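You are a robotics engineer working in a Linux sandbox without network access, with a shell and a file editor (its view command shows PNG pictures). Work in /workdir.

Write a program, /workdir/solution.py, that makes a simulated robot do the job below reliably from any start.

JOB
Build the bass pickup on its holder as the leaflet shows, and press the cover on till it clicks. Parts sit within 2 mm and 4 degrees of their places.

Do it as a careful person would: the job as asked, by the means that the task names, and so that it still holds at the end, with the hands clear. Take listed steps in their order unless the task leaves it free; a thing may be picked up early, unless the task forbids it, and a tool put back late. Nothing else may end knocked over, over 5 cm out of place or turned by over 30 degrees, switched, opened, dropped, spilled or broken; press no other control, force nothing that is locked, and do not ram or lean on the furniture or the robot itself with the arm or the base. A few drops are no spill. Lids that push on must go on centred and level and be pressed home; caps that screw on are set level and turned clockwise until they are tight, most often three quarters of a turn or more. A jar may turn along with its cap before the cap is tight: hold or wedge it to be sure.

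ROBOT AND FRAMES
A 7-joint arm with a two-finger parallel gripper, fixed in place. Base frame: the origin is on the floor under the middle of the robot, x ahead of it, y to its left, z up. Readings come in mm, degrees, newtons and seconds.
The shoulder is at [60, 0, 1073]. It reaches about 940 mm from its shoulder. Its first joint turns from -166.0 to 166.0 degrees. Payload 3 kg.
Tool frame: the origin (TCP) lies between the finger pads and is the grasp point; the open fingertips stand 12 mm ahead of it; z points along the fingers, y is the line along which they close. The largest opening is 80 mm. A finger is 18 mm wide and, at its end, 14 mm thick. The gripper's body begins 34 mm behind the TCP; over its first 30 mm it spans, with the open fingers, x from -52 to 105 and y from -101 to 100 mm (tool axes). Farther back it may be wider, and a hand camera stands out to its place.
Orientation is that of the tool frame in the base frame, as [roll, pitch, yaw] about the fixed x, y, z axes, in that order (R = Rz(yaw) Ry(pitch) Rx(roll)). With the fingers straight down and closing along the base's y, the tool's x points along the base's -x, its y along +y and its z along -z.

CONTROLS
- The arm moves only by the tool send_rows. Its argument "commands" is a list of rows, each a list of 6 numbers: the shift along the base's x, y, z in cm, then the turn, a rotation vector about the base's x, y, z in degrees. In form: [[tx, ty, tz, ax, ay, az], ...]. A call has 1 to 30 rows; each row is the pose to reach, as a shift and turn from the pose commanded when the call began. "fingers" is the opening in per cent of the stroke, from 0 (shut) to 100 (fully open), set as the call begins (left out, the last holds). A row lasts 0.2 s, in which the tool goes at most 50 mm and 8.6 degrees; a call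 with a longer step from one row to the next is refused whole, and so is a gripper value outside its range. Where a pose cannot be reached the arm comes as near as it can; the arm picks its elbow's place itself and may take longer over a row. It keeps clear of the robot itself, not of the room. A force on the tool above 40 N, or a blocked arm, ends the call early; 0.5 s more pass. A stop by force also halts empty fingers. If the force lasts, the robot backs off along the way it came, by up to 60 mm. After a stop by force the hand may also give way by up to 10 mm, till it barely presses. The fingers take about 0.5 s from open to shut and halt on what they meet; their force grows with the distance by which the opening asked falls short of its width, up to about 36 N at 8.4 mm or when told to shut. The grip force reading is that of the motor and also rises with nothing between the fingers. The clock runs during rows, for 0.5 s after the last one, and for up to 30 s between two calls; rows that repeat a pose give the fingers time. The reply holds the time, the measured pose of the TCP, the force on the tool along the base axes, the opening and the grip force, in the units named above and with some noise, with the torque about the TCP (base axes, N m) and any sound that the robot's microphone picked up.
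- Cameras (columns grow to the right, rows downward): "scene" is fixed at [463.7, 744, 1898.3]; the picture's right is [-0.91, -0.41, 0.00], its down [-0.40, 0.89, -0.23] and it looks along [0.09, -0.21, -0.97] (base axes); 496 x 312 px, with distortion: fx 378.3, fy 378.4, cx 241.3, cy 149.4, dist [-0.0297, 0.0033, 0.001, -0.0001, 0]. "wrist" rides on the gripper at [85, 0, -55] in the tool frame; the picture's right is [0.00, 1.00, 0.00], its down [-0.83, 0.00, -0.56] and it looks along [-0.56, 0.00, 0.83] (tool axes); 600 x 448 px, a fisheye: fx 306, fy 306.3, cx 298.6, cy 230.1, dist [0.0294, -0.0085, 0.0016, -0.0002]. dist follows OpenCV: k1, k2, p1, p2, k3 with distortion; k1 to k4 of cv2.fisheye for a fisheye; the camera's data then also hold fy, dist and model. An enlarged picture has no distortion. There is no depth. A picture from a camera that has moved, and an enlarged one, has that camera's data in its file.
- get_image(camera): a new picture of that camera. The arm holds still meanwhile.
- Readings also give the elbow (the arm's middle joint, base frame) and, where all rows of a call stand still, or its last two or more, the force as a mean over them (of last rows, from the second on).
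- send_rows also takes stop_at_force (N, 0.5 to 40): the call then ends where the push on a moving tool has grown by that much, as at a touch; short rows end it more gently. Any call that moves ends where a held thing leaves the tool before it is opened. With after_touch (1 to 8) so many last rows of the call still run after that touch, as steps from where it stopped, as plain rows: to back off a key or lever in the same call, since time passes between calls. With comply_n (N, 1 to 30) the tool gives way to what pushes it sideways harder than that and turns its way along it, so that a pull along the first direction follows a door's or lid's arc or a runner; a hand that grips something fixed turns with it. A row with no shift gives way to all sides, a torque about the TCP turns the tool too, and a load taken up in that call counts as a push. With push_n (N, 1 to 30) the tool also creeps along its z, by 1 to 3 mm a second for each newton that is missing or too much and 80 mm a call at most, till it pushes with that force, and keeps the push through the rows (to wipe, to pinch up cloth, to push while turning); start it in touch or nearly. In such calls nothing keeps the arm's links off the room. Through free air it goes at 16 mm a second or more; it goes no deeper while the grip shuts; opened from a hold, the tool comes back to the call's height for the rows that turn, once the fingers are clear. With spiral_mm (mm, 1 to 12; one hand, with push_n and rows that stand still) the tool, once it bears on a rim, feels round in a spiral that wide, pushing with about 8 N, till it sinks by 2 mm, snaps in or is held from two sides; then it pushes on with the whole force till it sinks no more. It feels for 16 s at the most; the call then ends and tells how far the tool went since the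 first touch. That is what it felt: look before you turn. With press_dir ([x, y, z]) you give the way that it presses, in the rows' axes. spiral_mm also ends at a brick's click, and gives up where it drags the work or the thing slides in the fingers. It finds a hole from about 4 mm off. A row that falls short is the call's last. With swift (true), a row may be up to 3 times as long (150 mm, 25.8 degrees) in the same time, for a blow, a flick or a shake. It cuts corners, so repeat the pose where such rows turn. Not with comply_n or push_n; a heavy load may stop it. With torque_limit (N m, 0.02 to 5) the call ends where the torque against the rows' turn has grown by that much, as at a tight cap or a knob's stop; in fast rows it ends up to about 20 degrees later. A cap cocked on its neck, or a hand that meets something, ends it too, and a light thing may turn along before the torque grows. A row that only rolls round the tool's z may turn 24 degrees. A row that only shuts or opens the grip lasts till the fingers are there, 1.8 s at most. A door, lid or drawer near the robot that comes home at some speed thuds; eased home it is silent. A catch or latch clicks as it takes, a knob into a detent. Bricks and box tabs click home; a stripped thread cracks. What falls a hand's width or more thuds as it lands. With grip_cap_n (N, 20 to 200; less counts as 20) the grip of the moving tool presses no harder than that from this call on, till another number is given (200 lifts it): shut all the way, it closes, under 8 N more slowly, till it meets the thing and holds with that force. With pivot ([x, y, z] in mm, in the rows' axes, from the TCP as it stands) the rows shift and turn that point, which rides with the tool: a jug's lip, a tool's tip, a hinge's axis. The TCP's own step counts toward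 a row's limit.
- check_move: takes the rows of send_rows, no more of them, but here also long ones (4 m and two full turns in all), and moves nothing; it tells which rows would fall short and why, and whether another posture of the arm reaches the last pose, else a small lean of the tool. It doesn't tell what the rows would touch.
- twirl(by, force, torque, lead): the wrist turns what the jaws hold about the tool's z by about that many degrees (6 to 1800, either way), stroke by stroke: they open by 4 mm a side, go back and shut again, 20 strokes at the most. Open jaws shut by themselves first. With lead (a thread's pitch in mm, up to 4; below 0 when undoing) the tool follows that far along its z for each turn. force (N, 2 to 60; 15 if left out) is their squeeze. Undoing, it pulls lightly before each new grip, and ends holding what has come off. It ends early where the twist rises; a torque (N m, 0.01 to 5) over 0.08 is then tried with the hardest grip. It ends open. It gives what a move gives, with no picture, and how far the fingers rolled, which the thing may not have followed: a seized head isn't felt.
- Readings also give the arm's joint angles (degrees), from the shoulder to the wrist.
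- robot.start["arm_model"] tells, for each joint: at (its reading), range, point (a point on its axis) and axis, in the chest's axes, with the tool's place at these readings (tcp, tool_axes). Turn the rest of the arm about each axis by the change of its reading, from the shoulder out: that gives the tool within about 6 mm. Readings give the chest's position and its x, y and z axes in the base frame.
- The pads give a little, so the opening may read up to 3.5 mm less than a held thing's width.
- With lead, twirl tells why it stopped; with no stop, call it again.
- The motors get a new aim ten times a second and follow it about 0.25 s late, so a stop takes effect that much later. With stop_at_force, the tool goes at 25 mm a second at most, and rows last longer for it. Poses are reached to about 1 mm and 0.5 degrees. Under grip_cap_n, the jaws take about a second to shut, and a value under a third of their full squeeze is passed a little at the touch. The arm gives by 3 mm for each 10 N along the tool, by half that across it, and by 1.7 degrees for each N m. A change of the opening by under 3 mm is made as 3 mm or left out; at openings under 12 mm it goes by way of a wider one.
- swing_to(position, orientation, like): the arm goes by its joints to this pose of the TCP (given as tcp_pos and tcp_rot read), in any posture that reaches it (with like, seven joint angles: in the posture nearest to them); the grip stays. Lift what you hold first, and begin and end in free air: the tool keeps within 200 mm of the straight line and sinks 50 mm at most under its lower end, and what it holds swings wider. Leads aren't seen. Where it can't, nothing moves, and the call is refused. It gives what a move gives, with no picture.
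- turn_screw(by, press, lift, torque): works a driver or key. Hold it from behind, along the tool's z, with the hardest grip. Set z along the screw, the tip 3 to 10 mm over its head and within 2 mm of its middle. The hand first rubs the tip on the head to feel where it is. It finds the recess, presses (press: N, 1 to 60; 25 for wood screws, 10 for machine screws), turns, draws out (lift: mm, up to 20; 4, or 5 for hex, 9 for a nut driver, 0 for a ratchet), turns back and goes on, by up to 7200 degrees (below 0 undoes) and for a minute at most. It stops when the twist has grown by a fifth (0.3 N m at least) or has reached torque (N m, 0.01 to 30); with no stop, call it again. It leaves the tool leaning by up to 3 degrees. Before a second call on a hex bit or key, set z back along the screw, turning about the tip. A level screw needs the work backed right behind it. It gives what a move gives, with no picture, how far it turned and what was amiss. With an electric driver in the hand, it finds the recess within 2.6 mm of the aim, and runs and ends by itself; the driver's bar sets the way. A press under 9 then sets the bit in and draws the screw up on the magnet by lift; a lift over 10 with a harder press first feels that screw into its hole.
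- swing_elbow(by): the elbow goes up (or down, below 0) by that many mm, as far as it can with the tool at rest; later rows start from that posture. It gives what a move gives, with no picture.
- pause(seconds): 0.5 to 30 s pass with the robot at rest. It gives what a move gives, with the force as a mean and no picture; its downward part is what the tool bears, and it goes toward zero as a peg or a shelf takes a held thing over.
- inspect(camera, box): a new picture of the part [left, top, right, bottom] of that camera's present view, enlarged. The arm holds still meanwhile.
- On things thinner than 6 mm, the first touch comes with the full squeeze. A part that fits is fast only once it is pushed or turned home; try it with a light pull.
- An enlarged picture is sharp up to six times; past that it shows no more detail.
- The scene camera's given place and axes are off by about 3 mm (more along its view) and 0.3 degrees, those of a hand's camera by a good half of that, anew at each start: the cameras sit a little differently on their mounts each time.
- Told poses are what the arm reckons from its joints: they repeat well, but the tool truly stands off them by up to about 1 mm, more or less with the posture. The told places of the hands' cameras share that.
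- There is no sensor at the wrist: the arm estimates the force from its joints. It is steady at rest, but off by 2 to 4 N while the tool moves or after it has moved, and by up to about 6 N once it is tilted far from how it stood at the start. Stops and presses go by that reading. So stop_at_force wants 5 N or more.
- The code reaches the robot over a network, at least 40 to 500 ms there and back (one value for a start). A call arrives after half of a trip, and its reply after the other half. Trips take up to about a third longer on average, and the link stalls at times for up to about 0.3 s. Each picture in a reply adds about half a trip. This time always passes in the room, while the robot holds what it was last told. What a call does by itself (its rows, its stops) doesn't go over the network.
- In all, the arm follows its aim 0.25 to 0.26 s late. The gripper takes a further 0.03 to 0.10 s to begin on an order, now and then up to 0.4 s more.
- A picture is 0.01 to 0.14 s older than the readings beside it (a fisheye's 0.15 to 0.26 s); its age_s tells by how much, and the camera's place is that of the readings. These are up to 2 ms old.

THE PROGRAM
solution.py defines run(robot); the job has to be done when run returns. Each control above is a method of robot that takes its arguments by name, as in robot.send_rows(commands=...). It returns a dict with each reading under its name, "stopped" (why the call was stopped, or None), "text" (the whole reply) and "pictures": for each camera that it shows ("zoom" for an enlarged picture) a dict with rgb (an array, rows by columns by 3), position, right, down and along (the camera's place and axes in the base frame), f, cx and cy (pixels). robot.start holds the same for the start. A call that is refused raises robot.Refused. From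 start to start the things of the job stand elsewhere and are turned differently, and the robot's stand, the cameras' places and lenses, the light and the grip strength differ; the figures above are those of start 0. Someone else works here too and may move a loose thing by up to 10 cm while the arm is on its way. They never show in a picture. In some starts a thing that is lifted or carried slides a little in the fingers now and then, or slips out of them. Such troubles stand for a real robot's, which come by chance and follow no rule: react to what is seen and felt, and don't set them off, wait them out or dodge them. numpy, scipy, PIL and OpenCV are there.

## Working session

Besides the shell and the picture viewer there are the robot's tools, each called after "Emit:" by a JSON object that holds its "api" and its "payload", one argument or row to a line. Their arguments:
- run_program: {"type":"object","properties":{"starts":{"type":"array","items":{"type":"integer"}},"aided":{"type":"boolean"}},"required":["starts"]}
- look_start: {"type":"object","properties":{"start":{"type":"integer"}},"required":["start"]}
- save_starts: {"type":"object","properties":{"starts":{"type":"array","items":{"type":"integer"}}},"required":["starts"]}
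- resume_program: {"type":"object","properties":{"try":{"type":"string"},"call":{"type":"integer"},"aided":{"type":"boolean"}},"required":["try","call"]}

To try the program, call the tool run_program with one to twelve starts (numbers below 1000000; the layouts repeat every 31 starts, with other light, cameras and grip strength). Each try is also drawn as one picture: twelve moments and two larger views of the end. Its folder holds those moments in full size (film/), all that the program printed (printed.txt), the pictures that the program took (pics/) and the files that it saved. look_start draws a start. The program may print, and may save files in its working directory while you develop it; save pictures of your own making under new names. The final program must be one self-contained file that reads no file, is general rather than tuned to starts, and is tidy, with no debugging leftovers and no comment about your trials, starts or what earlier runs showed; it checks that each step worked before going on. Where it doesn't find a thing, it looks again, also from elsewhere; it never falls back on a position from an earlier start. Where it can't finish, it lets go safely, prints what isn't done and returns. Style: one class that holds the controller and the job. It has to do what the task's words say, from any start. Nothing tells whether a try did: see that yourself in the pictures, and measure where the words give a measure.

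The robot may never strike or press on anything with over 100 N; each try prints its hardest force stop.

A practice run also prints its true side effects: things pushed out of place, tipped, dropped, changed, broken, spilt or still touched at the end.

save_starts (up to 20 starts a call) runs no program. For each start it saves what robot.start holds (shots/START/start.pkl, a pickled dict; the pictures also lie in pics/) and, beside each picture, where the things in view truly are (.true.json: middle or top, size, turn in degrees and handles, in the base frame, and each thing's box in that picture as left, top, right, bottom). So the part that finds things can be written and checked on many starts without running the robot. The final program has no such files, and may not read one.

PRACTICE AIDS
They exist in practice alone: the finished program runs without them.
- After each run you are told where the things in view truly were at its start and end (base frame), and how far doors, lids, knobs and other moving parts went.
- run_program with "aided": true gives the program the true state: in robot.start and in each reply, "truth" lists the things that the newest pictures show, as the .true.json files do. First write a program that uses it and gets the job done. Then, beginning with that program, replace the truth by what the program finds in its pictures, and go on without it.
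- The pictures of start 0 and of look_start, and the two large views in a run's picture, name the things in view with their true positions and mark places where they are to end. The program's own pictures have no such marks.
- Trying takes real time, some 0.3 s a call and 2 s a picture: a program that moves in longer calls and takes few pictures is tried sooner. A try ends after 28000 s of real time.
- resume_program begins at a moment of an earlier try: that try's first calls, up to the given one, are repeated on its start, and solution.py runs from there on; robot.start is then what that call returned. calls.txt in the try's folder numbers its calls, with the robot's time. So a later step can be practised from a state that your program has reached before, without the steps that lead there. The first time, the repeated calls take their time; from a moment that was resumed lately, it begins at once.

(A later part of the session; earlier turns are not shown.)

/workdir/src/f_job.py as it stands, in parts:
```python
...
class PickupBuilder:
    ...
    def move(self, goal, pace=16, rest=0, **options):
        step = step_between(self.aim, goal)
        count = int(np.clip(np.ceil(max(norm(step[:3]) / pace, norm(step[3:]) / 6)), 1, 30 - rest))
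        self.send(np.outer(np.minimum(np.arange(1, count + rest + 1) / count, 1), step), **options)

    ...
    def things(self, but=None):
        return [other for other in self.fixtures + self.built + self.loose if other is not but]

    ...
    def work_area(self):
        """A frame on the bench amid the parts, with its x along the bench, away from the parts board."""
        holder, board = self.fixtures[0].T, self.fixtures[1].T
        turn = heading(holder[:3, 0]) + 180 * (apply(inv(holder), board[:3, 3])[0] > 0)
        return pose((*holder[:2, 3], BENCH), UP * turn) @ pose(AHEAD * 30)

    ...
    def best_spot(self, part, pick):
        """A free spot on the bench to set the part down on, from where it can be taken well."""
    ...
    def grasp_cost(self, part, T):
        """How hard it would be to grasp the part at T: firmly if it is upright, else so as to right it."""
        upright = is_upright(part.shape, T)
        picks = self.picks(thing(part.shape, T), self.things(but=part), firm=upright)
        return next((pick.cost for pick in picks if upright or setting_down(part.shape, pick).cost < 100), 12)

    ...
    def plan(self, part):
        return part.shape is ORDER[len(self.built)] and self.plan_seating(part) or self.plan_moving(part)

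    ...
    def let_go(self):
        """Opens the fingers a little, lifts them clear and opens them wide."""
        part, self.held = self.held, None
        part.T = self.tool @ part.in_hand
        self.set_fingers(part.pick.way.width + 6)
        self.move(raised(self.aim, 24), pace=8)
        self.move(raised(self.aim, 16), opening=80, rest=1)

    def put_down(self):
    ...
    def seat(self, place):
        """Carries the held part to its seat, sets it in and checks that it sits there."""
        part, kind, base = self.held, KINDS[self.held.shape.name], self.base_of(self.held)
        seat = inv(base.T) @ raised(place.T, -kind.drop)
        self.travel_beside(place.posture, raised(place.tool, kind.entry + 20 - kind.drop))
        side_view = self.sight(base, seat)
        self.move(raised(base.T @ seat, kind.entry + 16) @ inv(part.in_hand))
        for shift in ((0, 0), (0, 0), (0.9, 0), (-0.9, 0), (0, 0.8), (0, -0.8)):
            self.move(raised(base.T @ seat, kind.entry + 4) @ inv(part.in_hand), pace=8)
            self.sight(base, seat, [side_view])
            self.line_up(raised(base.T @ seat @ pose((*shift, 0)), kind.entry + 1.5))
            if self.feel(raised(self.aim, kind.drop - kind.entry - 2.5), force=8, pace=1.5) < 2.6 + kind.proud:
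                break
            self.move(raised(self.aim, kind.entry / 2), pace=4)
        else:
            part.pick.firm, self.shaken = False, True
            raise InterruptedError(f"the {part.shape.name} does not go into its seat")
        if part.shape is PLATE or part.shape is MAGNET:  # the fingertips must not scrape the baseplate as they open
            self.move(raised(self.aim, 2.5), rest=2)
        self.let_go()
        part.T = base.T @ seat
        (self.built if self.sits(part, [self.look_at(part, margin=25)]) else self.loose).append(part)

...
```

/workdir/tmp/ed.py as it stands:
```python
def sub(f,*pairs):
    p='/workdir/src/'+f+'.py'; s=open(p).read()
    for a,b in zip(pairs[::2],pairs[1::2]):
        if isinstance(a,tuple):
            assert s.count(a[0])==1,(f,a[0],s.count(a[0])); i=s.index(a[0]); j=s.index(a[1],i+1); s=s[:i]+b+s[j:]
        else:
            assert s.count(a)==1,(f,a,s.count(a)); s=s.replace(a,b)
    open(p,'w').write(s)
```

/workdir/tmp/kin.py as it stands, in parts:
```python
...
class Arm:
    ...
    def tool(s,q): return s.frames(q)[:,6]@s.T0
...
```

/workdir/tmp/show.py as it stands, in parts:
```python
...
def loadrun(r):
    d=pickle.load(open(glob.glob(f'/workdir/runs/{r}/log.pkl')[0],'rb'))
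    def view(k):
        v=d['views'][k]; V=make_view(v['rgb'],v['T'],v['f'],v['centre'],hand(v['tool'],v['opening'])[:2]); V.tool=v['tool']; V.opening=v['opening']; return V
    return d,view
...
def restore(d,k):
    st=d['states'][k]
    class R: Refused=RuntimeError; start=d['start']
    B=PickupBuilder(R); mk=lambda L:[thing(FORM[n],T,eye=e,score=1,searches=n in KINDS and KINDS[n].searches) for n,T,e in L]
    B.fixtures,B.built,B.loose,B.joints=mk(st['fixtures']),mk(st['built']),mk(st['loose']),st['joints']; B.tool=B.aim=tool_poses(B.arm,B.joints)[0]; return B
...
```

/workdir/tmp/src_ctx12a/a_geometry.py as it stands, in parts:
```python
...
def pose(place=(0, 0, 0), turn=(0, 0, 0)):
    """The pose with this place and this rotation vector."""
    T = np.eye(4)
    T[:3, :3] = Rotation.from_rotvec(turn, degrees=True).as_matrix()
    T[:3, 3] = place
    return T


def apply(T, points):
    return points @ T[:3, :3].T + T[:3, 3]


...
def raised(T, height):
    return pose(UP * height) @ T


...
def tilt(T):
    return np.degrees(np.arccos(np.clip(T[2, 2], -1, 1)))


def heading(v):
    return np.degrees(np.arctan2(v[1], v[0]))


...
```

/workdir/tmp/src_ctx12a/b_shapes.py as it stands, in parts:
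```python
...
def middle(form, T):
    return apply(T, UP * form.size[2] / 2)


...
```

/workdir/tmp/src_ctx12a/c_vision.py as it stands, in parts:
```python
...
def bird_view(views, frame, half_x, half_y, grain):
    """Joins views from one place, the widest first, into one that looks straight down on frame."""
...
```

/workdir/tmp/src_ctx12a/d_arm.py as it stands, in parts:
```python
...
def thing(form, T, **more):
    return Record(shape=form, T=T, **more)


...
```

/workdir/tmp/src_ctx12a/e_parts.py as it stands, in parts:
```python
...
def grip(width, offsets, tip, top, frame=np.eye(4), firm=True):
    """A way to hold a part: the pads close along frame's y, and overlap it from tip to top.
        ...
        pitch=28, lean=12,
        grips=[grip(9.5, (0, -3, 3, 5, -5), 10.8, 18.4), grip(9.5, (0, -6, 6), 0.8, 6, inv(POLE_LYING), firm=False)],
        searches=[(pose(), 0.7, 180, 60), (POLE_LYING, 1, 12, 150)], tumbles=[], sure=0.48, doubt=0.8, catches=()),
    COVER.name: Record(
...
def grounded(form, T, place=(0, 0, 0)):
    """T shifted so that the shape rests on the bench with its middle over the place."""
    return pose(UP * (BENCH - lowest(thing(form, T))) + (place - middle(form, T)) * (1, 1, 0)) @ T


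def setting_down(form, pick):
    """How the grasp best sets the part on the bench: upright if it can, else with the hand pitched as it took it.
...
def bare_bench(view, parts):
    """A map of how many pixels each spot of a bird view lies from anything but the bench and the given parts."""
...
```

```bash
cd /workdir/tmp; cat > t33.py <<'E'
from show import *
import time
def bare(B,d,view,k):
    area=B.work_area(); vs=[view(k+i) for i in range(4)]
    for v in vs: v.covers+=B.fixtures[2:]
    bird=bird_view(vs,area,330,180,0.5); B.bare=Record(view=bird,mask=bare_bench(bird,B.loose))
if __name__=='__main__':
  for run,st,k in [('059_start299',21,64),('059_start299',32,94)]+[(a,int(b),int(c)) for a,b,c in (x.split(':') for x in sys.argv[1:])]:
    d,view=loadrun(run); B=restore(d,st); bare(B,d,view,k); B.opening=80
    part=[p for p in B.loose if p.shape is POLE][-1]; t=time.time()
    picks=list(B.picks(part,B.things(but=part),False))
    print(run,st,middle(POLE,part.T).round(),len(picks),[(p.way.width,p.pitch,round(heading(p.tool[:3,0])),round(p.cost,1),round(setting_down(POLE,p).cost)) for p in picks[:8]])
    p=B.plan(part); print(' plan',p and (p.way.width,p.pitch,round(p.cost,1)),round(time.time()-t,1))
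    if p: s=B.best_spot(part,p); print(' spot',s.rests[:3,3].round(),round(tilt(s.rests)),round(B.grasp_cost(part,s.rests),1))
E
awk '$1>=560 && $1<=810' ../runs/059_start287/log.txt | grep -v "swing\|lined\|advance\|feel" | sed -E 's/cove\[[^]]*\]0\.[0-9]+ //' | cut -c1-150; python t33.py; python show.py 059_start299 2 0.8 49 50 52 v64
```

```text
570  fit#45 rest pole v[52, 53] 0.59 [293.4 443.3 900.1 h-105.0 t0.0] d [ 0.1  0.   0.4 -0.  -0.  -0.1] E [-0.4  0.3  0.6]
578  fit#46 held pole v[54] 0.60 [292.8 442.8 954.6 h-105.3 t0.2] d [ 0.1 -0.  -0.1 -0.  -0.   0. ] E [-1.   0.6  0.1]
578 TOOK pole piece w 8.2
586  fit#47 held pole v[55] 0.61 [475.5 534.8 963.8 h0.0 t0.4] d [-0.  -0.   0.  -0.  -0.1  0. ] E [-0.4  0.7  0.3]
586  fit#48 _fit coil v[55] 0.57 [464.9 562.5 930.5 h0.5 t0.0] d [-0.6 -0.   0.3 -0.  -0.   0.1] E [-0.1  0.5  0.3]
591  fit#49 held pole v[56] 0.71 [474.8 562.4 948.5 h0.5 t0.2] d [ 0. -0. -0. -0. -0. -0.] E [-0.3  0.5 -0. ]
591  fit#50 _fit coil v[55, 56] 0.52 [464.9 562.5 930.4 h0.5 t0.1] d [ 0.   0.  -0.1 -0.   0.   0. ] E [-0.1  0.5  0.2]
606  fit#51 rest pole v[57] 0.78 [474.1 562.3 930.5 h0.6 t0.0] d [-0.3 -0.3  0.1  0.1  0.   0.1] E [ 0.1  0.3 -0. ]
606 SITS pole piece True
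606 plan st17 pole piece ('[466.1 611.6 925.8 h-90.0 t180.0]', 'w', 9.5, 'p', 0, 1.9, 19.5)
622  fit#52 rest pole v[58, 59] 0.49 [459.8 602.4 920.2 h-0.4 t90.0] d [  6.3  -6.3  17.2 -90.    0.3  -0. ] E [-40.4  -4.5 -19.8]
622 plan st18 pole piece None
622 !! Trying again: the pole piece cannot be reached.
656 survey v60 pole[465.8 515.0 903.0 h-0.0 t0.0]0.10
656 plan st20 pole piece ('[465.8 516.6 928.5 h-90.0 t152.0]', 'w', 9.5, 'p', 28, 1.2, 19.5)
674  fit#53 rest pole v[64, 65] 0.38 [458.3 507.4 908.7 h-1.1 t90.0] d [  7.6  -7.5   5.7 -90.   -0.   -0.1] E [ 53.6  11.9 -31.3]
674 !! Trying again: the pole piece is not where it was.
707 survey v66 pole[458.0 599.4 907.7 h95.9 t90.0]0.06
707 plan st22 pole piece ('[456.4 615.4 917.1 h-84.1 t170.0]', 'w', 9.5, 'p', 10, 2.3, 19.5)
722  fit#54 rest pole v[70, 71] 0.34 [460.7 611.9 908.1 h0.0 t0.0] d [ 12.2   4.    0.4 -20.9 -96.9 -73.6] E [ 46.5  21.3 -22.3]
722 !! Trying again: the pole piece is not where it was.
751 survey v72 pole[383.1 544.1 900.0 h0.0 t0.0]0.07
751 plan st24 pole piece ('[376.5 544.1 925.5 h0.1 t152.0]', 'w', 9.5, 'p', 28, 1.4, 19.5)
768  fit#55 rest pole v[76, 77] 0.52 [372.5 543.5 904.0 h-171.0 t90.0] d [-10.6  -0.6   4.   -0.4  90.    0.8] E [ 0.1  0.6 -1. ]
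768 plan st25 pole piece ('[375.7 543.5 914.7 h-179.0 t153.0]', 'w', 9.5, 'p', -27, 2.9, 19.5)
801  fit#56 rest pole v[77, 78] 0.91 [391.9 543.9 904.8 h6.0 t90.0] d [-0.3 -0.1  0.8 -0.   0.  -0.1] E [-0.4 -0.7 -0.2]
807  fit#57 held pole v[79] 0.80 [391.9 543.7 959.6 h-178.9 t89.9] d [-0.1 -0.1  0.2  0.  -0.1 -0. ] E [-0.4 -0.5  0.6]
807 TOOK pole piece w 8.2
807 !! put_down pole piece
059_start299 21 [429. 390. 904.] 0 []
 plan None 0.5
059_start299 32 [430. 390. 904.] 0 []
 plan None 0.4
```

View /workdir/tmp/a.png

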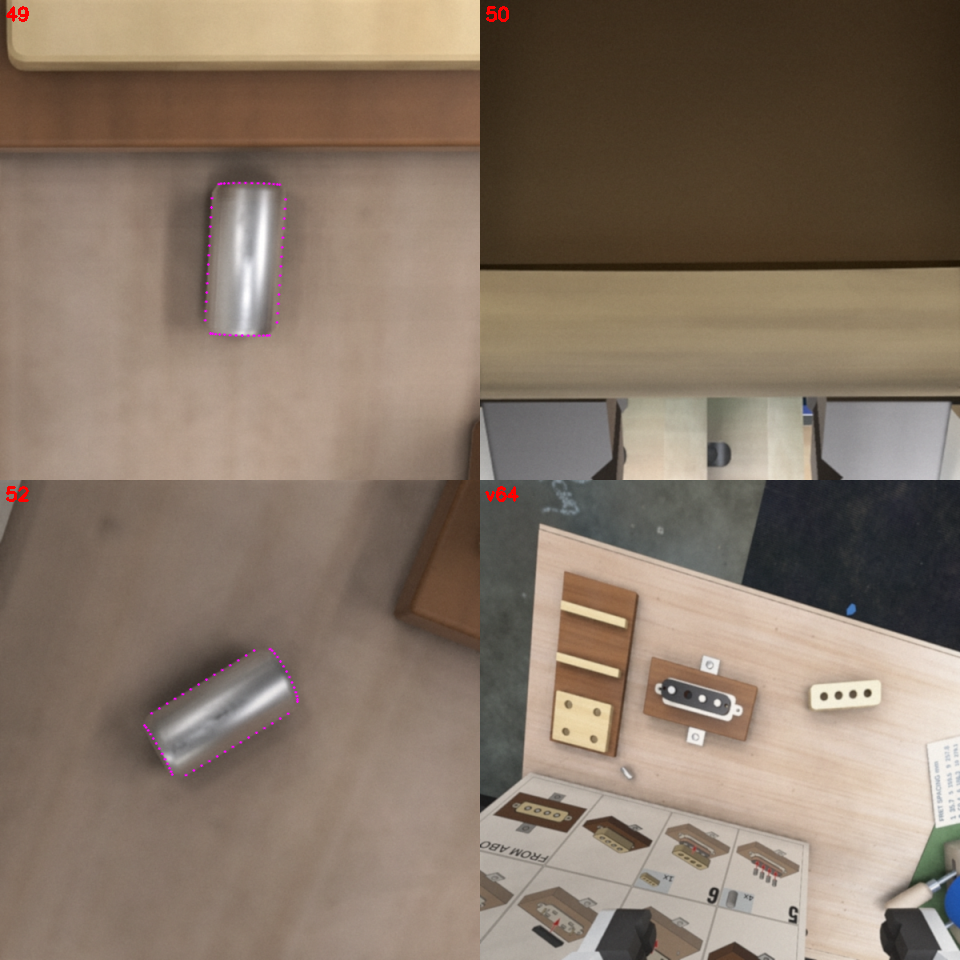

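```bash
cd /workdir/tmp; cat > t34.py <<'E'
from show import *
from multiprocessing import Pool
cv2.setNumThreads(1)
XS=range(-220,261,60); YS=range(-130,131,26)
def one(run):
    d,view=loadrun(run); B=restore(d,len(d['states'])-1); B.opening=80; B.loose=[]
    holder=B.fixtures[0].T; turn=heading(holder[:3,0])+180*(apply(inv(holder),B.fixtures[2].T[:3,3])[1]>0)
    area=pose((*holder[:2,3],0),UP*turn); kind=KINDS[POLE.name]; G=kind.grips[:2]
    ends=grip(19.05,(0,),0.8,9,inv(POLE_LYING)@QUARTER,firm=False)
    out=[]
    for y in YS:
        row=''
        for x in XS:
            def ok(T):
                p=thing(POLE,grounded(POLE,T,apply(area,np.array([x,y,0]))))
                if gap(p,B.things())<4: return None
                return next(B.picks(p,B.things(),False),None) is not None
            kind.grips=G; st=ok(pose())
            if st is None: row+='   #    '; continue
            L=[pose(turn=UP*a)@POLE_LYING for a in (0,45,90,135)]; a=[ok(T) for T in L]
            kind.grips=[ends]; b=[r if r is not False else ok(T) for r,T in zip(a,L)]
            row+=f" {'.' if st else 'S'}{sum(r is False for r in a) or '.'}{sum(r is False for r in b) or '.'}    "
        out.append(f'{y:5d}'+row)
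    kind.grips=G
    return run+' holder %s\n'%holder[:2,3].round()+'\n'.join(out)
if __name__=='__main__':
    for r in Pool(2).map(one,sys.argv[1:],1): print(r)
E
time python t34.py 059_start299 059_start304 059_start297 054_start280
```

```text
Still running in the background as job /tmp/bash_jobs.1000/7b89efa24ba5 (pid 16908).
```

```bash
cat /tmp/bash_jobs.1000/7b89efa24ba5/stdout /tmp/bash_jobs.1000/7b89efa24ba5/stderr | sed 's/    / /g'
```

```text
059_start299 holder [515. 512.]
 -130 .1.  .2.  .21  .21  .32  .21  .21  .33  S44 
 -104 ...    #    #  .1.  .1.  .1.  .1.  .2.  .44 
  -78 ...    #    #  ...  ...  ...  ...  .1.  .32 
  -52 ...    #    #  .32  ...  .1.  ...  .1.  .32 
  -26 ...    #    #    #    #  .1.  ...  .2.  .44 
 0 ...    #    #    #    #  .1.  ...  .2.  .44 
   26 ...    #    #    #    #  .1.  .1.  .2.  S44 
   52 ...    #    #  .32  ...  .1.  .1.  .2.  S44 
   78 ...    #    #  ...  ...  .1.  .1.  .2.  S44 
  104 ...    #    #  ...  ...  .1.  .1.  .44  S44 
  130 ...  ...  ...  ...  ...  .1.  .1.  S44  S44 
059_start304 holder [465. 612.]
 -130 ...  .1.  .1.  .1.  .2.  .2.  .2.  .33  S44 
 -104 ...    #    #  .1.  .1.  .1.  .1.  .44  S44 
  -78 ...    #    #  ...  ...  ...  ...  .2.  S44 
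  -52 ...    #    #  .32  ...  .1.  ...  .2.  S44 
  -26 ...    #    #    #    #  .1.  .1.  .2.  S44 
 0 ...    #    #    #    #  .1.  .1.  .21  S44 
   26 ...    #    #    #    #  .1.  .2.  .44  S44 
   52 ...    #    #  .32  .11  .1.  .32  S44  S44 
   78 ...    #    #  .1.  .2.  .2.  .33  S44  S44 
  104 ...    #    #  .1.  .32  .32  .32  S44  S44 
  130 ...  ...  ...  ...  .1.  .32  S44  S44  S44 
059_start297 holder [334. 498.]
 -130 .1.  .2.  .21  .32  .32  .21  .1.  .1.  ... 
 -104 ...  .1.  .1.  .1.  .1.  .1.  .1.  .1.  ... 
  -78 ...    #    #  ...  ...  ...  ...  ...  ... 
  -52 ...    #    #  .32  ...  .1.  ...  ...  ... 
  -26 .1.    #    #    #    #  .1.  ...  ...  ... 
 0 .1.    #  .1.    #    #  .1.  ...  ...  ... 
   26 .1.    #  .1.    #    #  .1.  ...  ...  ... 
   52 .1.    #  .1.  .32  ...  .1.  ...  ...  ... 
   78 .21    #  .32  ...  ...  ...  ...  ...  ... 
  104 .32    #  .21  ...  ...  ...  ...  ...  ... 
  130 .1.    #  ...  ...  ...  ...  ...  ...  ... 
054_start280 holder [691.  33.]
 -130 .1.  .21  .32  .32  .32  .32  .1.    #  .32 
 -104 .1.    #  .22  .1.  .2.  .2.  .2.  .1.  .2. 
  -78 .1.    #  .1.  .1.  .1.  .1.  .1.  .1.  .22 
  -52 .21    #  .21  .32  ...  .1.  ...  ...  .1. 
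  -26 .21    #  .21    #    #  .1.  ...  ...  .1. 
 0 .1.    #  .1.    #    #  .1.  ...  ...  .2. 
   26 .1.    #  ...    #    #  .1.  ...  ...  .2. 
   52 ...    #    #  .32  ...  .1.  ...  .1.  .2. 
   78 ...    #    #  ...  ...  ...  ...  .1.  .2. 
  104 ...    #    #  ...  ...  ...  .1.  .1.  .31 
  130 ...  ...  ...  ...  ...  ...  .1.  .1.  .44 

real	11m32.425s
user	22m13.931s
sys	0m17.279s
```

```bash
cd /workdir/tmp; python - <<'E'
from ed import sub
sub('f_job','''        if part.shape is PLATE or part.shape is MAGNET:  # the fingertips must not scrape the baseplate as they open
            self.move(raised(self.aim, 2.5), rest=2)
''','',
'''        """Opens the fingers a little, lifts them clear and opens them wide."""
''','''        """Opens the fingers a little, lifts them clear and opens them wide.

        At a flat part the fingertips reach down to what lies below, so they rise a bit first, not to scrape it.
        """
        if self.held.shape is PLATE or self.held.shape is MAGNET:
            self.move(raised(self.aim, 2.5), rest=2)
''')
sub('e_parts','''grip(9.5, (0, -6, 6), 0.8, 6, inv(POLE_LYING), firm=False)],
''','''grip(9.5, (0, -6, 6), 0.8, 6, inv(POLE_LYING), firm=False),
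               grip(19.05, (0,), 0.8, 9, inv(POLE_LYING) @ QUARTER, firm=False)],
''')
E
python t33.py; awk '$1>=370 && $1<=600' ../runs/059_start304/log.txt | grep -v "lined\|advance" | sed -E 's/cove\[[^]]*\]0\.[0-9]+ //; s/pole\[[^]]*\]0\.[0-9]+ ?//g' | awk '!/swing/ || $1>480 && $1<512' | cut -c1-165; grep -m1 fixtures ../runs/059_start304/log.txt; awk '$2>625 && $2<640' ../runs/059_start299/calls.txt
```

```text
059_start299 21 [429. 390. 904.] 1 [(19.05, 20, -129, np.float64(6.7), 100)]
 plan (19.05, 20, np.float64(6.7)) 16.5
 spot [445. 447. 905.] 90 3.8
059_start299 32 [430. 390. 904.] 0 []
 plan None 1.5
378  fit#22 rest coil v[33, 34] 0.55 [692.9 618.5 901.2 h160.8 t0.0] d [-0.2  1.   1.2  0.  -0.   0.1] E [-0.4 -0.3  1. ]
378 plan st11 coil None
378 !! drag [-88.  -18.7   0. ] p 45 r8 room 10
416   stop [670.4 580.  935.4] F [2.5 0.  1.2] w 79.7 row 16: the force on the tool changed by as much as was asked
420    sent [  0.   0. -17.] err [0. 0. 0.] q [  89   85  -77   69   57   39 -156] room 4 F [2.5 0.  1.2]
420   feel left 5.2 F [2.5 0.  1.2]
422    sent [ 0.  0. -1.] err [0.1 0.1 1.1] q [  88   85  -77   68   56   39 -156] room 5 F [ 2.9 -0.3  3. ]
427    sent [-88.  -18.7   0. ] err [ 0.2 -0.5  1.2] q [ 106   80  -76   91   59   34 -160] room 23 F [ 3.3 -0.2  5.6]
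427   feel left 1.2 F [ 3.3 -0.2  5.6]
447 survey v35 coil[611.3 603.3 900.0 h165.6 t0.0]0.29
447 plan st13 coil ('[609.0 603.9 915.7 h-14.4 t144.0]', 'w', 25, 'p', 36, 2.5, 35)
461  fit#23 rest coil v[39, 40] 0.59 [611.3 605.1 899.5 h165.8 t9.6] d [ 1.5  0.9 -0.5  2.3 -9.3  0.2] E [ 0.8  0.5 -0.9]
461 plan st14 coil ('[608.6 604.5 915.0 h-14.2 t143.7]', 'w', 25, 'p', 36, 4.3, 35)
494   swing [611.1 500.2 1087.2 h31.3 t172.4] [  45   32   -3   73    2   68 -170] off [-2.  3.] room [50. 50.]
496   swing [605.9 501.8 967.7 h6.8 t166.9] [  74   47  -41   76   18   63 -150] off [-1.  2.] room [27. 29.]
498   swing [568.3 560.1 1075.0 h-14.2 t143.7] [ 103   62  -78   80   33   58 -130] off [ 0. -1.] room [50. 50.]
500   swing [608.6 604.5 955.0 h-14.2 t143.7] [  90   80  -78   62   47   60 -126] off [0. 0.] room [27. 27.]
502    sent [  0.   0. -16.] err [ 0.4 -0.  -0. ] q [  90   81  -77   62   47   58 -126] room 26 F [3.4 0.2 1.6]
504    sent [  0.   0. -22.] err [ 0.3  0.4 -0.3] q [  90   82  -76   62   47   57 -125] room 23 F [2.3 0.6 1.4]
504   feel left -0.3 F [2.3 0.6 1.4]
506  fit#24 rest coil v[40, 41] 0.58 [610.8 603.2 901.6 h-14.2 t0.0] d [ 0.  -2.   2.2 -9.5  0.4 -0.1] E [-0.2  0.1  1.4]
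506 !! the forearm leant on something, up to 4 N
506   stop [608.9 606.2 920.9] F [ 1.6 -1.1  2.6] w 35.5 row 2: the force on the tool changed by as much as was asked
511    sent [0.3 0.6 0.2] err [0. 0. 0.] q [  83   84  -76   48   41   69 -124] room -14 F [ 1.6 -1.1  2.6]
511   feel left 3.7 F [ 1.6 -1.1  2.6]
511 !! Trying again: something keeps the fingers from the coil.
513    sent [ 0.   0.  74.1] err [-0.5 -0.1 -0.4] q [  81   78  -76   44   37   75 -125] room -18 F [ 3.5 -1.6 -0.1]
515    sent [0. 0. 0.] err [-0.5  0.  -0.2] q [  81   78  -76   44   37   75 -125] room -18 F [ 3.5 -1.7  0. ]
533 survey v42 coil[610.8 603.4 900.0 h165.7 t0.0]0.28
533 plan st16 coil ('[597.1 606.9 915.5 h-14.3 t152.0]', 'w', 25, 'p', 28, 2.4, 35)
550  fit#25 rest coil v[46, 47] 0.57 [610.7 602.9 900.9 h165.8 t0.0] d [-0.5 -0.2  0.9  0.  -0.   0. ] E [-0.2  0.2  0.7]
550 plan st17 coil ('[597.1 606.3 916.5 h-14.2 t152.0]', 'w', 25, 'p', 28, 2.2, 35)
594   feel left -0.1 F [1.8 1.  2.3]
596  fit#26 rest coil v[47, 48] 0.54 [610.2 603.5 901.4 h-14.5 t0.0] d [-0.6  0.5  0.5 -0.  -0.1 -0.3] E [-0.9  0.3  1.2]
600   feel left 0.7 F [1.4 0.9 2.2]
14 fixtures ['[464.8 611.9 899.9 h179.9 t0.0]', '[315.0 610.7 900.1 h179.9 t0.0]', '[454.2 451.2 899.9 h178.8 t60.0]'] [ 87.6   0.7 -56.7]
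265 625.1 s send_rows
266 627.4 s send_rows
267 628.6 s pause
268 628.8 s inspect
269 630.9 s send_rows
270 632.0 s send_rows
271 633.3 s send_rows
272 635.8 s send_rows
273 637.3 s send_rows
274 639.5 s swing_to
```

```bash
cd /workdir; ls; cat solution.py; wc -l src/*.py; diff <(cat src/*.py) tmp/solution_055.py
```

```text
pics
runs
shots
solution.py
src
start0
tmp
import sys
sys.path.insert(0, '/workdir/tmp')
from wrap import run
   73 src/a_geometry.py
  167 src/b_shapes.py
  224 src/c_vision.py
  124 src/d_arm.py
  361 src/e_parts.py
  722 src/f_job.py
 1671 total
651,652c651
<         grips=[grip(9.5, (0, -3, 3, 5, -5), 10.8, 18.4), grip(9.5, (0, -6, 6), 0.8, 6, inv(POLE_LYING), firm=False),
<                grip(19.05, (0,), 0.8, 9, inv(POLE_LYING) @ QUARTER, firm=False)],
---
>         grips=[grip(9.5, (0, -3, 3, 5, -5), 10.8, 18.4), grip(9.5, (0, -6, 6), 0.8, 6, inv(POLE_LYING), firm=False)],
1497,1502c1496
<         """Opens the fingers a little, lifts them clear and opens them wide.
< 
<         At a flat part the fingertips reach down to what lies below, so they rise a bit first, not to scrape it.
<         """
<         if self.held.shape is PLATE or self.held.shape is MAGNET:
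<             self.move(raised(self.aim, 2.5), rest=2)
---
>         """Opens the fingers a little, lifts them clear and opens them wide."""
1549a1544,1545
>         if part.shape is MAGNET:  # fingertips that scrape the baseplate as they open can flick it out
>             self.move(raised(self.aim, 2.5), rest=2)
```

```bash
cd /workdir; cat src/e_parts.py
```

```text
# ---------------------------------------------------------------- parts: finding, gripping, seating

def grip(width, offsets, tip, top, frame=np.eye(4), firm=True):
    """A way to hold a part: the pads close along frame's y, and overlap it from tip to top.

    A grip that is not firm serves only to bring the part to a better place.
    """
    return Record(width=width, least=max(0.5, width - 4.3), offsets=offsets, tip=tip, top=top, frame=frame,
                  firm=firm, hangs=False)


def end_grip(width, offset, tip, top, stance, lands=np.eye(4)):
    """A way to hang a part that has tipped over from one end, and to lay it down rolled by a quarter turn."""
    way = grip(width, (offset, -offset), tip, top, inv(stance), firm=False)
    way.least, way.hangs, way.lands = 0.5, True, lands
    return way


def spins(step, flip=False):
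    turns = [pose(turn=UP * angle) for angle in range(0, 360, step)]
    return turns + [pose(UP * flip, AHEAD * 180) @ T for T in turns if flip]


ORDER = [PLATE, MAGNET, COIL, POLE, POLE, POLE, POLE, COVER]
QUARTER = pose(turn=UP * 90)
PLATE_ON_POSTS = [pose((0, 0.7 * s, 12.5), AHEAD * 138 * s) for s in SIDES]
PLATE_ON_EDGE = pose((0, 1, 16.5), AHEAD * 90)
MAGNET_ON_EDGE = pose((0, 3, 6.25), AHEAD * 90)
COIL_ON_SIDE = pose((0, 6.9, 12.5), AHEAD * 90)
COVER_ON_SIDE = [pose((0, 11.7 * s, 15.4), AHEAD * 90 * s) for s in SIDES]
COVER_ON_TOP = pose(UP * 23.4, AHEAD * 180)
POLE_LYING = pose((-9.5, 0, 4.76), LEFT * 90)

# base: what the part is set on; seats: its places there; entry: how far over its seat it first touches;
# drop: how far over its seat it is let go; proud: how far it stands out till it is pressed home;
# alike: turns that leave it the same; pitch: the tool's best pitch; lean: how aslant it may be set down;
# searches: stance, grain, turn step and count of matches; tumbles: further stances that a fall may leave it in;
# sure: the score that a close look needs; doubt: the share of its score that counts if it has tipped over;
# catches: places along its top by which a finger can draw it along.
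KINDS = {
    PLATE.name: Record(
        base=HOLDER, seats=[(0, 0, 22)], entry=8, drop=0, proud=0, alike=spins(180), pitch=10, lean=3,
        grips=[grip(16.9, (-21.8, 21.8), 2.6, 6.1)]
        + [grip(3, (0,), 7, 15, pose(AHEAD * 39) @ turn, firm=False) for turn in spins(45)]
        + [end_grip(11.5, 56, 8.5, 24.5, PLATE_ON_EDGE)],
        searches=[(pose(UP * 10), 1.5, 4, 3)], tumbles=PLATE_ON_POSTS, sure=0.33, doubt=0.65, catches=()),
    MAGNET.name: Record(
        base=PLATE, seats=[(0, 0, 2)], entry=4.5, drop=0, proud=0, alike=spins(180, 6), pitch=20, lean=55,
        grips=[grip(12.5, (0, -4, 4), 0.8, 6), grip(12.5, (-14, 14, -23, 23, -29, 29), 0.8, 6, firm=False),
               grip(64, (0, -4, 4), 0.8, 6, QUARTER, firm=False),
               grip(64, (0, -4, 4), 2, 12.5, inv(MAGNET_ON_EDGE) @ QUARTER, firm=False),
               grip(6, (0, -12, 12, -24, 24), 3, 12.5, inv(MAGNET_ON_EDGE), firm=False)],
        searches=[(pose(UP * 8), 1.2, 5, 20), (raised(MAGNET_ON_EDGE, 2), 1.2, 5, 20)],
        tumbles=[], sure=0.45, doubt=1, catches=(0, -20, 20)),
    COIL.name: Record(
        base=PLATE, seats=[(0, 0, 8)], entry=8.5, drop=0, proud=0, alike=spins(180, 13.8), pitch=20, lean=3,
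        grips=[grip(25, (0, -12, 12, -24, 24), 0.8, 13.8), end_grip(13.8, 30, 8, 25, COIL_ON_SIDE)],
        searches=[(pose(), 1.2, 4, 4), (pose(UP * 30), 1.2, 4, 2)],
        tumbles=[COIL_ON_SIDE], sure=0.36, doubt=0.8, catches=POLE_PLACES),
    POLE.name: Record(
        base=COIL, seats=[(x, 0, 0) for x in POLE_PLACES], entry=14, drop=4, proud=0, alike=spins(15, 19.05),
        pitch=28, lean=12,
        grips=[grip(9.5, (0, -3, 3, 5, -5), 10.8, 18.4), grip(9.5, (0, -6, 6), 0.8, 6, inv(POLE_LYING), firm=False),
               grip(19.05, (0,), 0.8, 9, inv(POLE_LYING) @ QUARTER, firm=False)],
        searches=[(pose(), 0.7, 180, 60), (POLE_LYING, 1, 12, 150)], tumbles=[], sure=0.48, doubt=0.8, catches=()),
    COVER.name: Record(
        base=COIL, seats=[(0, 0, -6)], entry=20.5, drop=0, proud=4, alike=spins(180), pitch=10, lean=3,
        grips=[grip(30.8, (0, -12, 12, -24, 24), 9, 22.8), end_grip(23.4, 39, 9, 30.8, COVER_ON_SIDE[0])]
        + [end_grip(30.8, 32, 6, 23.4, COVER_ON_TOP, side) for side in COVER_ON_SIDE],
        searches=[(pose(), 1.2, 4, 4), (pose(UP * 35), 1.2, 4, 2)],
        tumbles=[*COVER_ON_SIDE, COVER_ON_TOP], sure=0.3, doubt=0.6, catches=POLE_PLACES),
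}
PAD = np.array([(x, 0, z) for x in np.linspace(-8.8, 8.8, 12) for z in np.linspace(-6, 12, 12)])
LEANS = [(0, 0, 0), (18, 0, 0), (-18, 0, 0), (0, 11, 0), (0, -11, 0), (0, 26, 0), (0, -26, 0)]
PITCHES = (-32, -27, -20, -10, 0, 10, 20, 28, 36, 43, 48, 55)


def grasp_pose(way, offset, pitch):
    """The tool's pose in the part's frame."""
    lean = DOWN @ pose(turn=LEFT * pitch)
    pad = apply(lean, PAD)
    lift = way.tip - pad[:, 2].min()
    return way.frame @ pose((offset - pad[pad[:, 2] + lift < way.top, 0].mean(), 0, lift)) @ lean


def tip_pose(pitch):
    """The tool's pose that rests the fingertips on the origin."""
    return DOWN @ pose(turn=LEFT * pitch) @ pose((8.8 * (pitch > 0), 0, -12))


def hook_pose(pitch, roll):
    """The tool's pose that puts the outer corner of one open finger lowest, on the origin."""
    return DOWN @ pose(turn=AHEAD * roll) @ pose(turn=LEFT * pitch) @ pose((8.8, -51 * np.sign(roll), -12))


def hand(T, opening, stroke=0):
    return [thing(fingers_shape(round(opening * 2) / 2, stroke), T), thing(PALM, T), thing(CAMERA, T)]


def room_for(bodies, others):
    """The least distance of the bodies from the others and from the bench."""
    return min(min(gap(body, others), lowest(body) - BENCH) for body in bodies)


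def grounded(form, T, place=(0, 0, 0)):
    """T shifted so that the shape rests on the bench with its middle over the place."""
    return pose(UP * (BENCH - lowest(thing(form, T))) + (place - middle(form, T)) * (1, 1, 0)) @ T


def setting_down(form, pick):
    """How the grasp best sets the part on the bench: upright if it can, else with the hand pitched as it took it.

    Gives a cost, the pose T in which the part is let go, and the pose in which it then rests.
    """
    as_taken = lowered(form, pick, pick.pitch, cost=100)
    return min([as_taken, *(hangings if pick.way.hangs else pitchings)(form, pick)], key=lambda option: option.cost)


def lowered(form, pick, pitch, cost):
    """The setting down with the hand at this pitch. The part falls the last bit if the fingers reach below it."""
    T = grounded(form, DOWN @ pose(turn=LEFT * pitch) @ inv(pick.grasp))
    fall = max(0, 0.5 - room_for(hand(T @ pick.grasp, pick.way.width), []))
    return Record(cost=cost + 6 * fall, T=raised(T, fall), rests=grounded(form, squared(T)))


def pitchings(form, pick):
    """Ways to set the part down upright, or nearly so, by pitching the hand."""
    most = KINDS[form.name].lean
    for pitch in range(-40, 65, 2):
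        lean = lean_of(DOWN @ pose(turn=LEFT * pitch) @ inv(pick.grasp))
        if lean < most and (option := lowered(form, pick, pitch, lean)).cost < most:
            option.cost += 0.4 * max(0, pitch - 44)
            yield option


def hangings(form, pick):
    """Ways to stand the part aslant on its free end, from where it comes down in a better stance."""
    flat, end = grounded(form, pick.way.lands), -np.sign(pick.grasp[0, 3])
    for slant in (40, 45, 50, 55, 60):
        T = about(AHEAD * end * form.size[0] + UP * BENCH, LEFT * end * slant) @ flat
        if room_for(hand(T @ pick.grasp, 80), []) > 6 and tilt(T @ pick.grasp) > 110:
            yield Record(cost=0.5 * slant + 0.6 * max(0, 136 - tilt(T @ pick.grasp)), T=T, rests=flat)


def squeezes(form, T, way):
    """How the part at T may turn in its own frame as the pads close: not at all, or till it no longer leans aside."""
    frame = T @ way.frame
    roll = heading(frame[2, [2, 1]])
    if abs(roll) < 5 or way.width > 40 or form is PLATE and not way.hangs:
        return [np.eye(4)]
    return [np.eye(4), way.frame @ about(UP * (way.tip + way.top) / 2, AHEAD * -roll) @ inv(way.frame)]


def is_upright(form, T):
    return any(tilt(T @ turn) < 45 for turn in KINDS[form.name].alike)


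def lean_of(T):
    return min(tilt(T), 180 - tilt(T))


def spun(T, along):
    """A round part's pose, turned about its axis: lying, with its y level; standing, with its x along."""
    return T @ pose(turn=UP * heading((UP if lean_of(T) > 45 else along) @ T[:3, :3]))


def apart(a, b):
    """How far the middles of two things lie apart, seen from above."""
    return norm((middle(a.shape, a.T) - middle(b.shape, b.T))[:2])


def slid(T, eye, rise):
    """T moved along the line of sight from the eye, so that it comes higher by rise."""
    ray = eye - T[:3, 3]
    return pose(ray * rise / ray[2]) @ T


def settled(part, others):
    """The lowest pose along the line of sight at which the part is clear of the others."""
    for height in (0, 3, 6, 9, 14, 17, 22, 24, 30, 38, 44):
        T = slid(part.T, part.eye, BENCH + height - lowest(part))
        if gap(thing(part.shape, T), others) > -1.6:
            return T
    return part.T


def candidates_for(form, searches, view, known, decoys):
    """Matches of the shape in a bird view, the best first; those at the decoys count less.

    A small part also has to differ in tone from what is round it, above all where it overlaps known things.
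    """
    grey, dark = tones(view)
    bright = cv2.findContours(np.uint8(dark < 0.5), cv2.RETR_EXTERNAL, cv2.CHAIN_APPROX_SIMPLE)[0]
    bench = cv2.convexHull(max(bright, key=cv2.contourArea))
    tone = grey * dark if form is MAGNET else grey * (1 - dark)
    parts = [other for other in known if other.shape.name in KINDS]
    tabs = [apply(other.T, tab[:, :3]) for other in known if other.shape is HOLDER for tab in CLAMP_TABS]
    for points in tabs + [points_of(other) for other in parts] if form is POLE else ():
        cv2.fillConvexPoly(tone, pixel_hull(view, points), 0)
    found = []
    for stance, grain, step, tries in searches:
        for T, score in propose(form, stance, view, grain, range(0, 180, step), tries):
            part, centre = thing(form, T, eye=view.T[:3, 3], searches=searches), middle(form, T)
            part.score = score ** 2 * 0.6 ** sum(apart(part, decoy) < 13 for decoy in decoys)
            if form is MAGNET or form is POLE:
                free = gap(part, known) > 2 or any(norm((tab.mean(0) - centre)[:2]) < 12 for tab in tabs)
                part.score *= contrast(form, T, view, tone) + 0.2 + 0.2 * free
            else:
                part.score *= (0.6 if gap(part, parts) < -2 else 1) * (1 if is_upright(form, T) else 0.8)
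            if cv2.pointPolygonTest(bench, project(view, centre), False) < 0:
                part.score *= 0.3
            if part.score > 0.025 and unhidden(view, centre[None])[0]:
                found.append(part)
    return sorted(found, key=lambda part: -part.score)


def find_parts(view, fixtures, built, decoys, fallen):
    """The best matches in a bird view for the parts not yet built in, each resting on something.

    The parts named in fallen may have tipped over.
    """
    known, found = fixtures + built, []
    for form in (PLATE, COVER, COIL, MAGNET, POLE):
        count = sum(one is form for one in ORDER[len(built):])
        avoided = built + [decoy for decoy in decoys if decoy.shape is form]
        kind = KINDS[form.name]
        searches = kind.searches + [(stance, 1.2, 4, 3) for stance in kind.tumbles if form.name in fallen]
        for part in candidates_for(form, searches, view, known + found, avoided) if count else ():
            twins = [other for other in known + found if other.shape is form]
            if count and all(apart(part, other) > 9 for other in found + twins) and gap(part, twins) > -1:
                part.T = fit(form, part.T, [view], (2, 1.2), (3, 3, 0.5, 0.3, 0.3, 3))[0]
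                found.append(part)
                count -= 1
    found.sort(key=lambda part: -part.shape.size[2] * (part.shape is not PLATE))
    for k, part in enumerate(found):
        part.T = settled(part, known + found[:k])
    return found


def bare_bench(view, parts):
    """A map of how many pixels each spot of a bird view lies from anything but the bench and the given parts."""
    clutter = np.uint8(np.maximum(*tones(view)) > 0.8)
    for part in parts:
        hull = pixel_hull(view, points_of(part))
        cv2.fillConvexPoly(clutter, hull, 0)
        cv2.polylines(clutter, [hull], True, 0, 24)
    clutter = cv2.morphologyEx(clutter, cv2.MORPH_OPEN, np.ones((7, 7)))
    return cv2.distanceTransform(1 - clutter, cv2.DIST_C, 3)


def best_fit(form, starts, views, spread, covers=(), frame=np.eye(4), weigh=lambda T: 1):
    """Fits the shape from each start, then tries round the best fits, which may lie on the wrong edges."""
    def attempt(T, expected, reaches):
        T, score = fit(form, T, views, reaches, spread, covers, expected, frame)
        score *= weigh(T)
        step = np.kron(np.eye(2), frame[:3, :3].T) @ step_between(expected, T) / spread
        return Record(T=T, score=score, merit=score - 0.004 * step @ step, expected=expected)

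    results = sorted((attempt(T, T, (3, 2, 1.2, 0.8, 0.5)) for T in starts), key=lambda result: -result.merit)
    ahead = unit((results[0].T - views[-1].T)[:3, 3] * (1, 1, 0))
    shifts = [pose(ahead * a + UP * b) for a, b in product(np.arange(-3, 4) * 1.3, np.arange(-2, 3) * 1.6)]
    return max((attempt(shift @ best.T, best.expected, (1.2, 0.8, 0.5))
                for best in results[:1 + len(starts) // 30] for shift in shifts), key=lambda result: result.merit)


def fit_leaflet(T, view):
    return fit(LEAFLET, T, [view], (8, 6, 4, 3), (8, 8, 0.5, 0.1, 0.1, 2))


def likelier(plain, odd):
    """The plain fit, unless the odd one is clearly better."""
    return odd if odd.score > plain.score + 0.05 else plain


def squared(T):
    """T turned the least way so that one of its axes is upright."""
    axis = abs(T[2, :3]).argmax()
    turn = Rotation.align_vectors([UP], [T[:3, axis] * np.sign(T[2, axis])])[0]
    return nudged(T, np.r_[0, 0, 0, turn.as_rotvec(degrees=True)])


def guesses(part, view):
    """The part's supposed pose, and the poses near it in which its shape matches the view."""
    form, centre = part.shape, middle(part.shape, part.T)
    bird, poses = bird_view([view], pose((*centre[:2], BENCH)), 110, 110, 0.5), [squared(part.T)]
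    for stance, grain, step, _ in part.searches:
        stance = raised(stance, lowest(part) - BENCH - lowest(thing(form, stance)))
        found = [T for T, _ in propose(form, stance, bird, grain, range(0, 180, step), 30)]
        poses += [T for T in found if norm((middle(form, T) - centre)[:2]) < 12 + form.size[0] / 2][:2]
    return poses


def plausibility(form, views, others):
    """A function that marks down poses at which a part would float or lie in a fixture.

    It also marks down steel that looks wooden, and a part that has tipped over, whose plain outline fits much else.
    """
    fixtures = [other for other in others if other.shape.name not in KINDS]
    greys, spine = [tones(view)[0] for view in views], np.linspace((-0.8, 0, 0.5), (0.8, 0, 0.5), 9) * form.size

    def weigh(T):
        part = [thing(form, T)]
        weight = 1 if room_for(part, fixtures) > -3 and room_for(part, others) < 3.5 else 0.65
        if form is MAGNET or form is POLE:
            steel = max(sample(grey, project(view, apply(T, spine[None]))).mean() for grey, view in zip(greys, views))
            weight *= min(1, 0.4 + steel)
        return weight * (1 if is_upright(form, T) else KINDS[form.name].doubt)

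    return weigh


def agreement_with(view, form, T, covers):
    return fit(form, T, [view], (1.2, 0.8, 0.5), np.full(6, 0.6), covers)[1]


def is_gone(part, view, covers):
    """Whether the view shows the place of an upright part, but not the part."""
    places, _, facing = outline(part.shape, part.T, view, covers)
    shown = is_upright(part.shape, part.T) and len(places) > 0.3 * facing
    return shown and agreement_with(view, part.shape, part.T, covers) < 0.28


def fit_resting(part, views, covers=(), rough=False):
    """Fits a part that lies level or leans; rough also tries other stances, places and heights.

    The score is that of the view that agrees best.
    """
    form, starts, shifts = part.shape, [squared(part.T)], []
    weigh = plausibility(form, views, covers) if rough else lambda T: 1
    if rough:
        levels = [thing(form, T) for T in guesses(part, views[-1])]
        eyes = [part.eye] + [views[-1].T[:3, 3]] * len(levels)
        heights = np.r_[BENCH:max(BENCH + 26, lowest(part) + 8):4]
        starts += [slid(one.T, eye, height - lowest(one)) for one, eye in zip(levels, eyes) for height in heights]
        shifts = [pose((x, y, 0)) @ starts[0] for x, y in product(np.linspace(-7.5, 7.5, 7), repeat=2)]
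    plain = best_fit(form, starts + shifts, views, (3, 3, 2.5, 0.3, 0.3, 5), covers, weigh=weigh)
    turns = LEANS @ levelled(part.T)[:3, :3].T
    starts = [part.T] + [nudged(T, np.r_[0, 0, 0, turn]) for T in starts[1:] + [plain.T] for turn in turns]
    leaning = best_fit(form, starts, views, (3, 3, 3, 6, 6, 5), covers, weigh=weigh)
    if rough:
        starts = [nudged(leaning.T, np.r_[UP * rise, turn / 2]) for rise in (0, -4, 4) for turn in turns]
        leaning = best_fit(form, starts, views, (3, 3, 3, 6, 6, 5), covers, weigh=weigh)
    result = likelier(plain, leaning)
    score = max(agreement_with(view, form, result.T, covers) for view in views)
    return Record(T=result.T, score=score * weigh(result.T))


def fit_held(part, tool, view):
    """Fits a part between the pads, where it was last known to be or where it may have slid or swung."""
    T, frame, play = tool @ part.in_hand, pose(turn=UP * (heading(tool[:3, 1]) - 90)), part.shape.size[0] / 16
    slips = [nudged(T, np.r_[frame[:3, 0] * along - UP * down, tool[:3, 1] * turn])
             for along, down, turn in product((0, -play, play), (0, 4), (0, -7, 7))]
    swings = [about(apply(tool, UP * 5), tool[:3, 1] * turn) @ raised(T, -down)
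              for down, turn in product((0, 4), range(-48, 49, 8))]
    still = best_fit(part.shape, [T], [view], (0.7, 0.5, 0.7, 0.4, 0.6, 0.4), frame=frame)
    slipped, swung = (best_fit(part.shape, starts, [view], (0.5 + play, 0.5, 3, 0.6, 4, 0.6), frame=frame)
                      for starts in (slips, swings))
    result = likelier(still, slipped)
    return swung if swung.score > 1.4 * result.score else result
```

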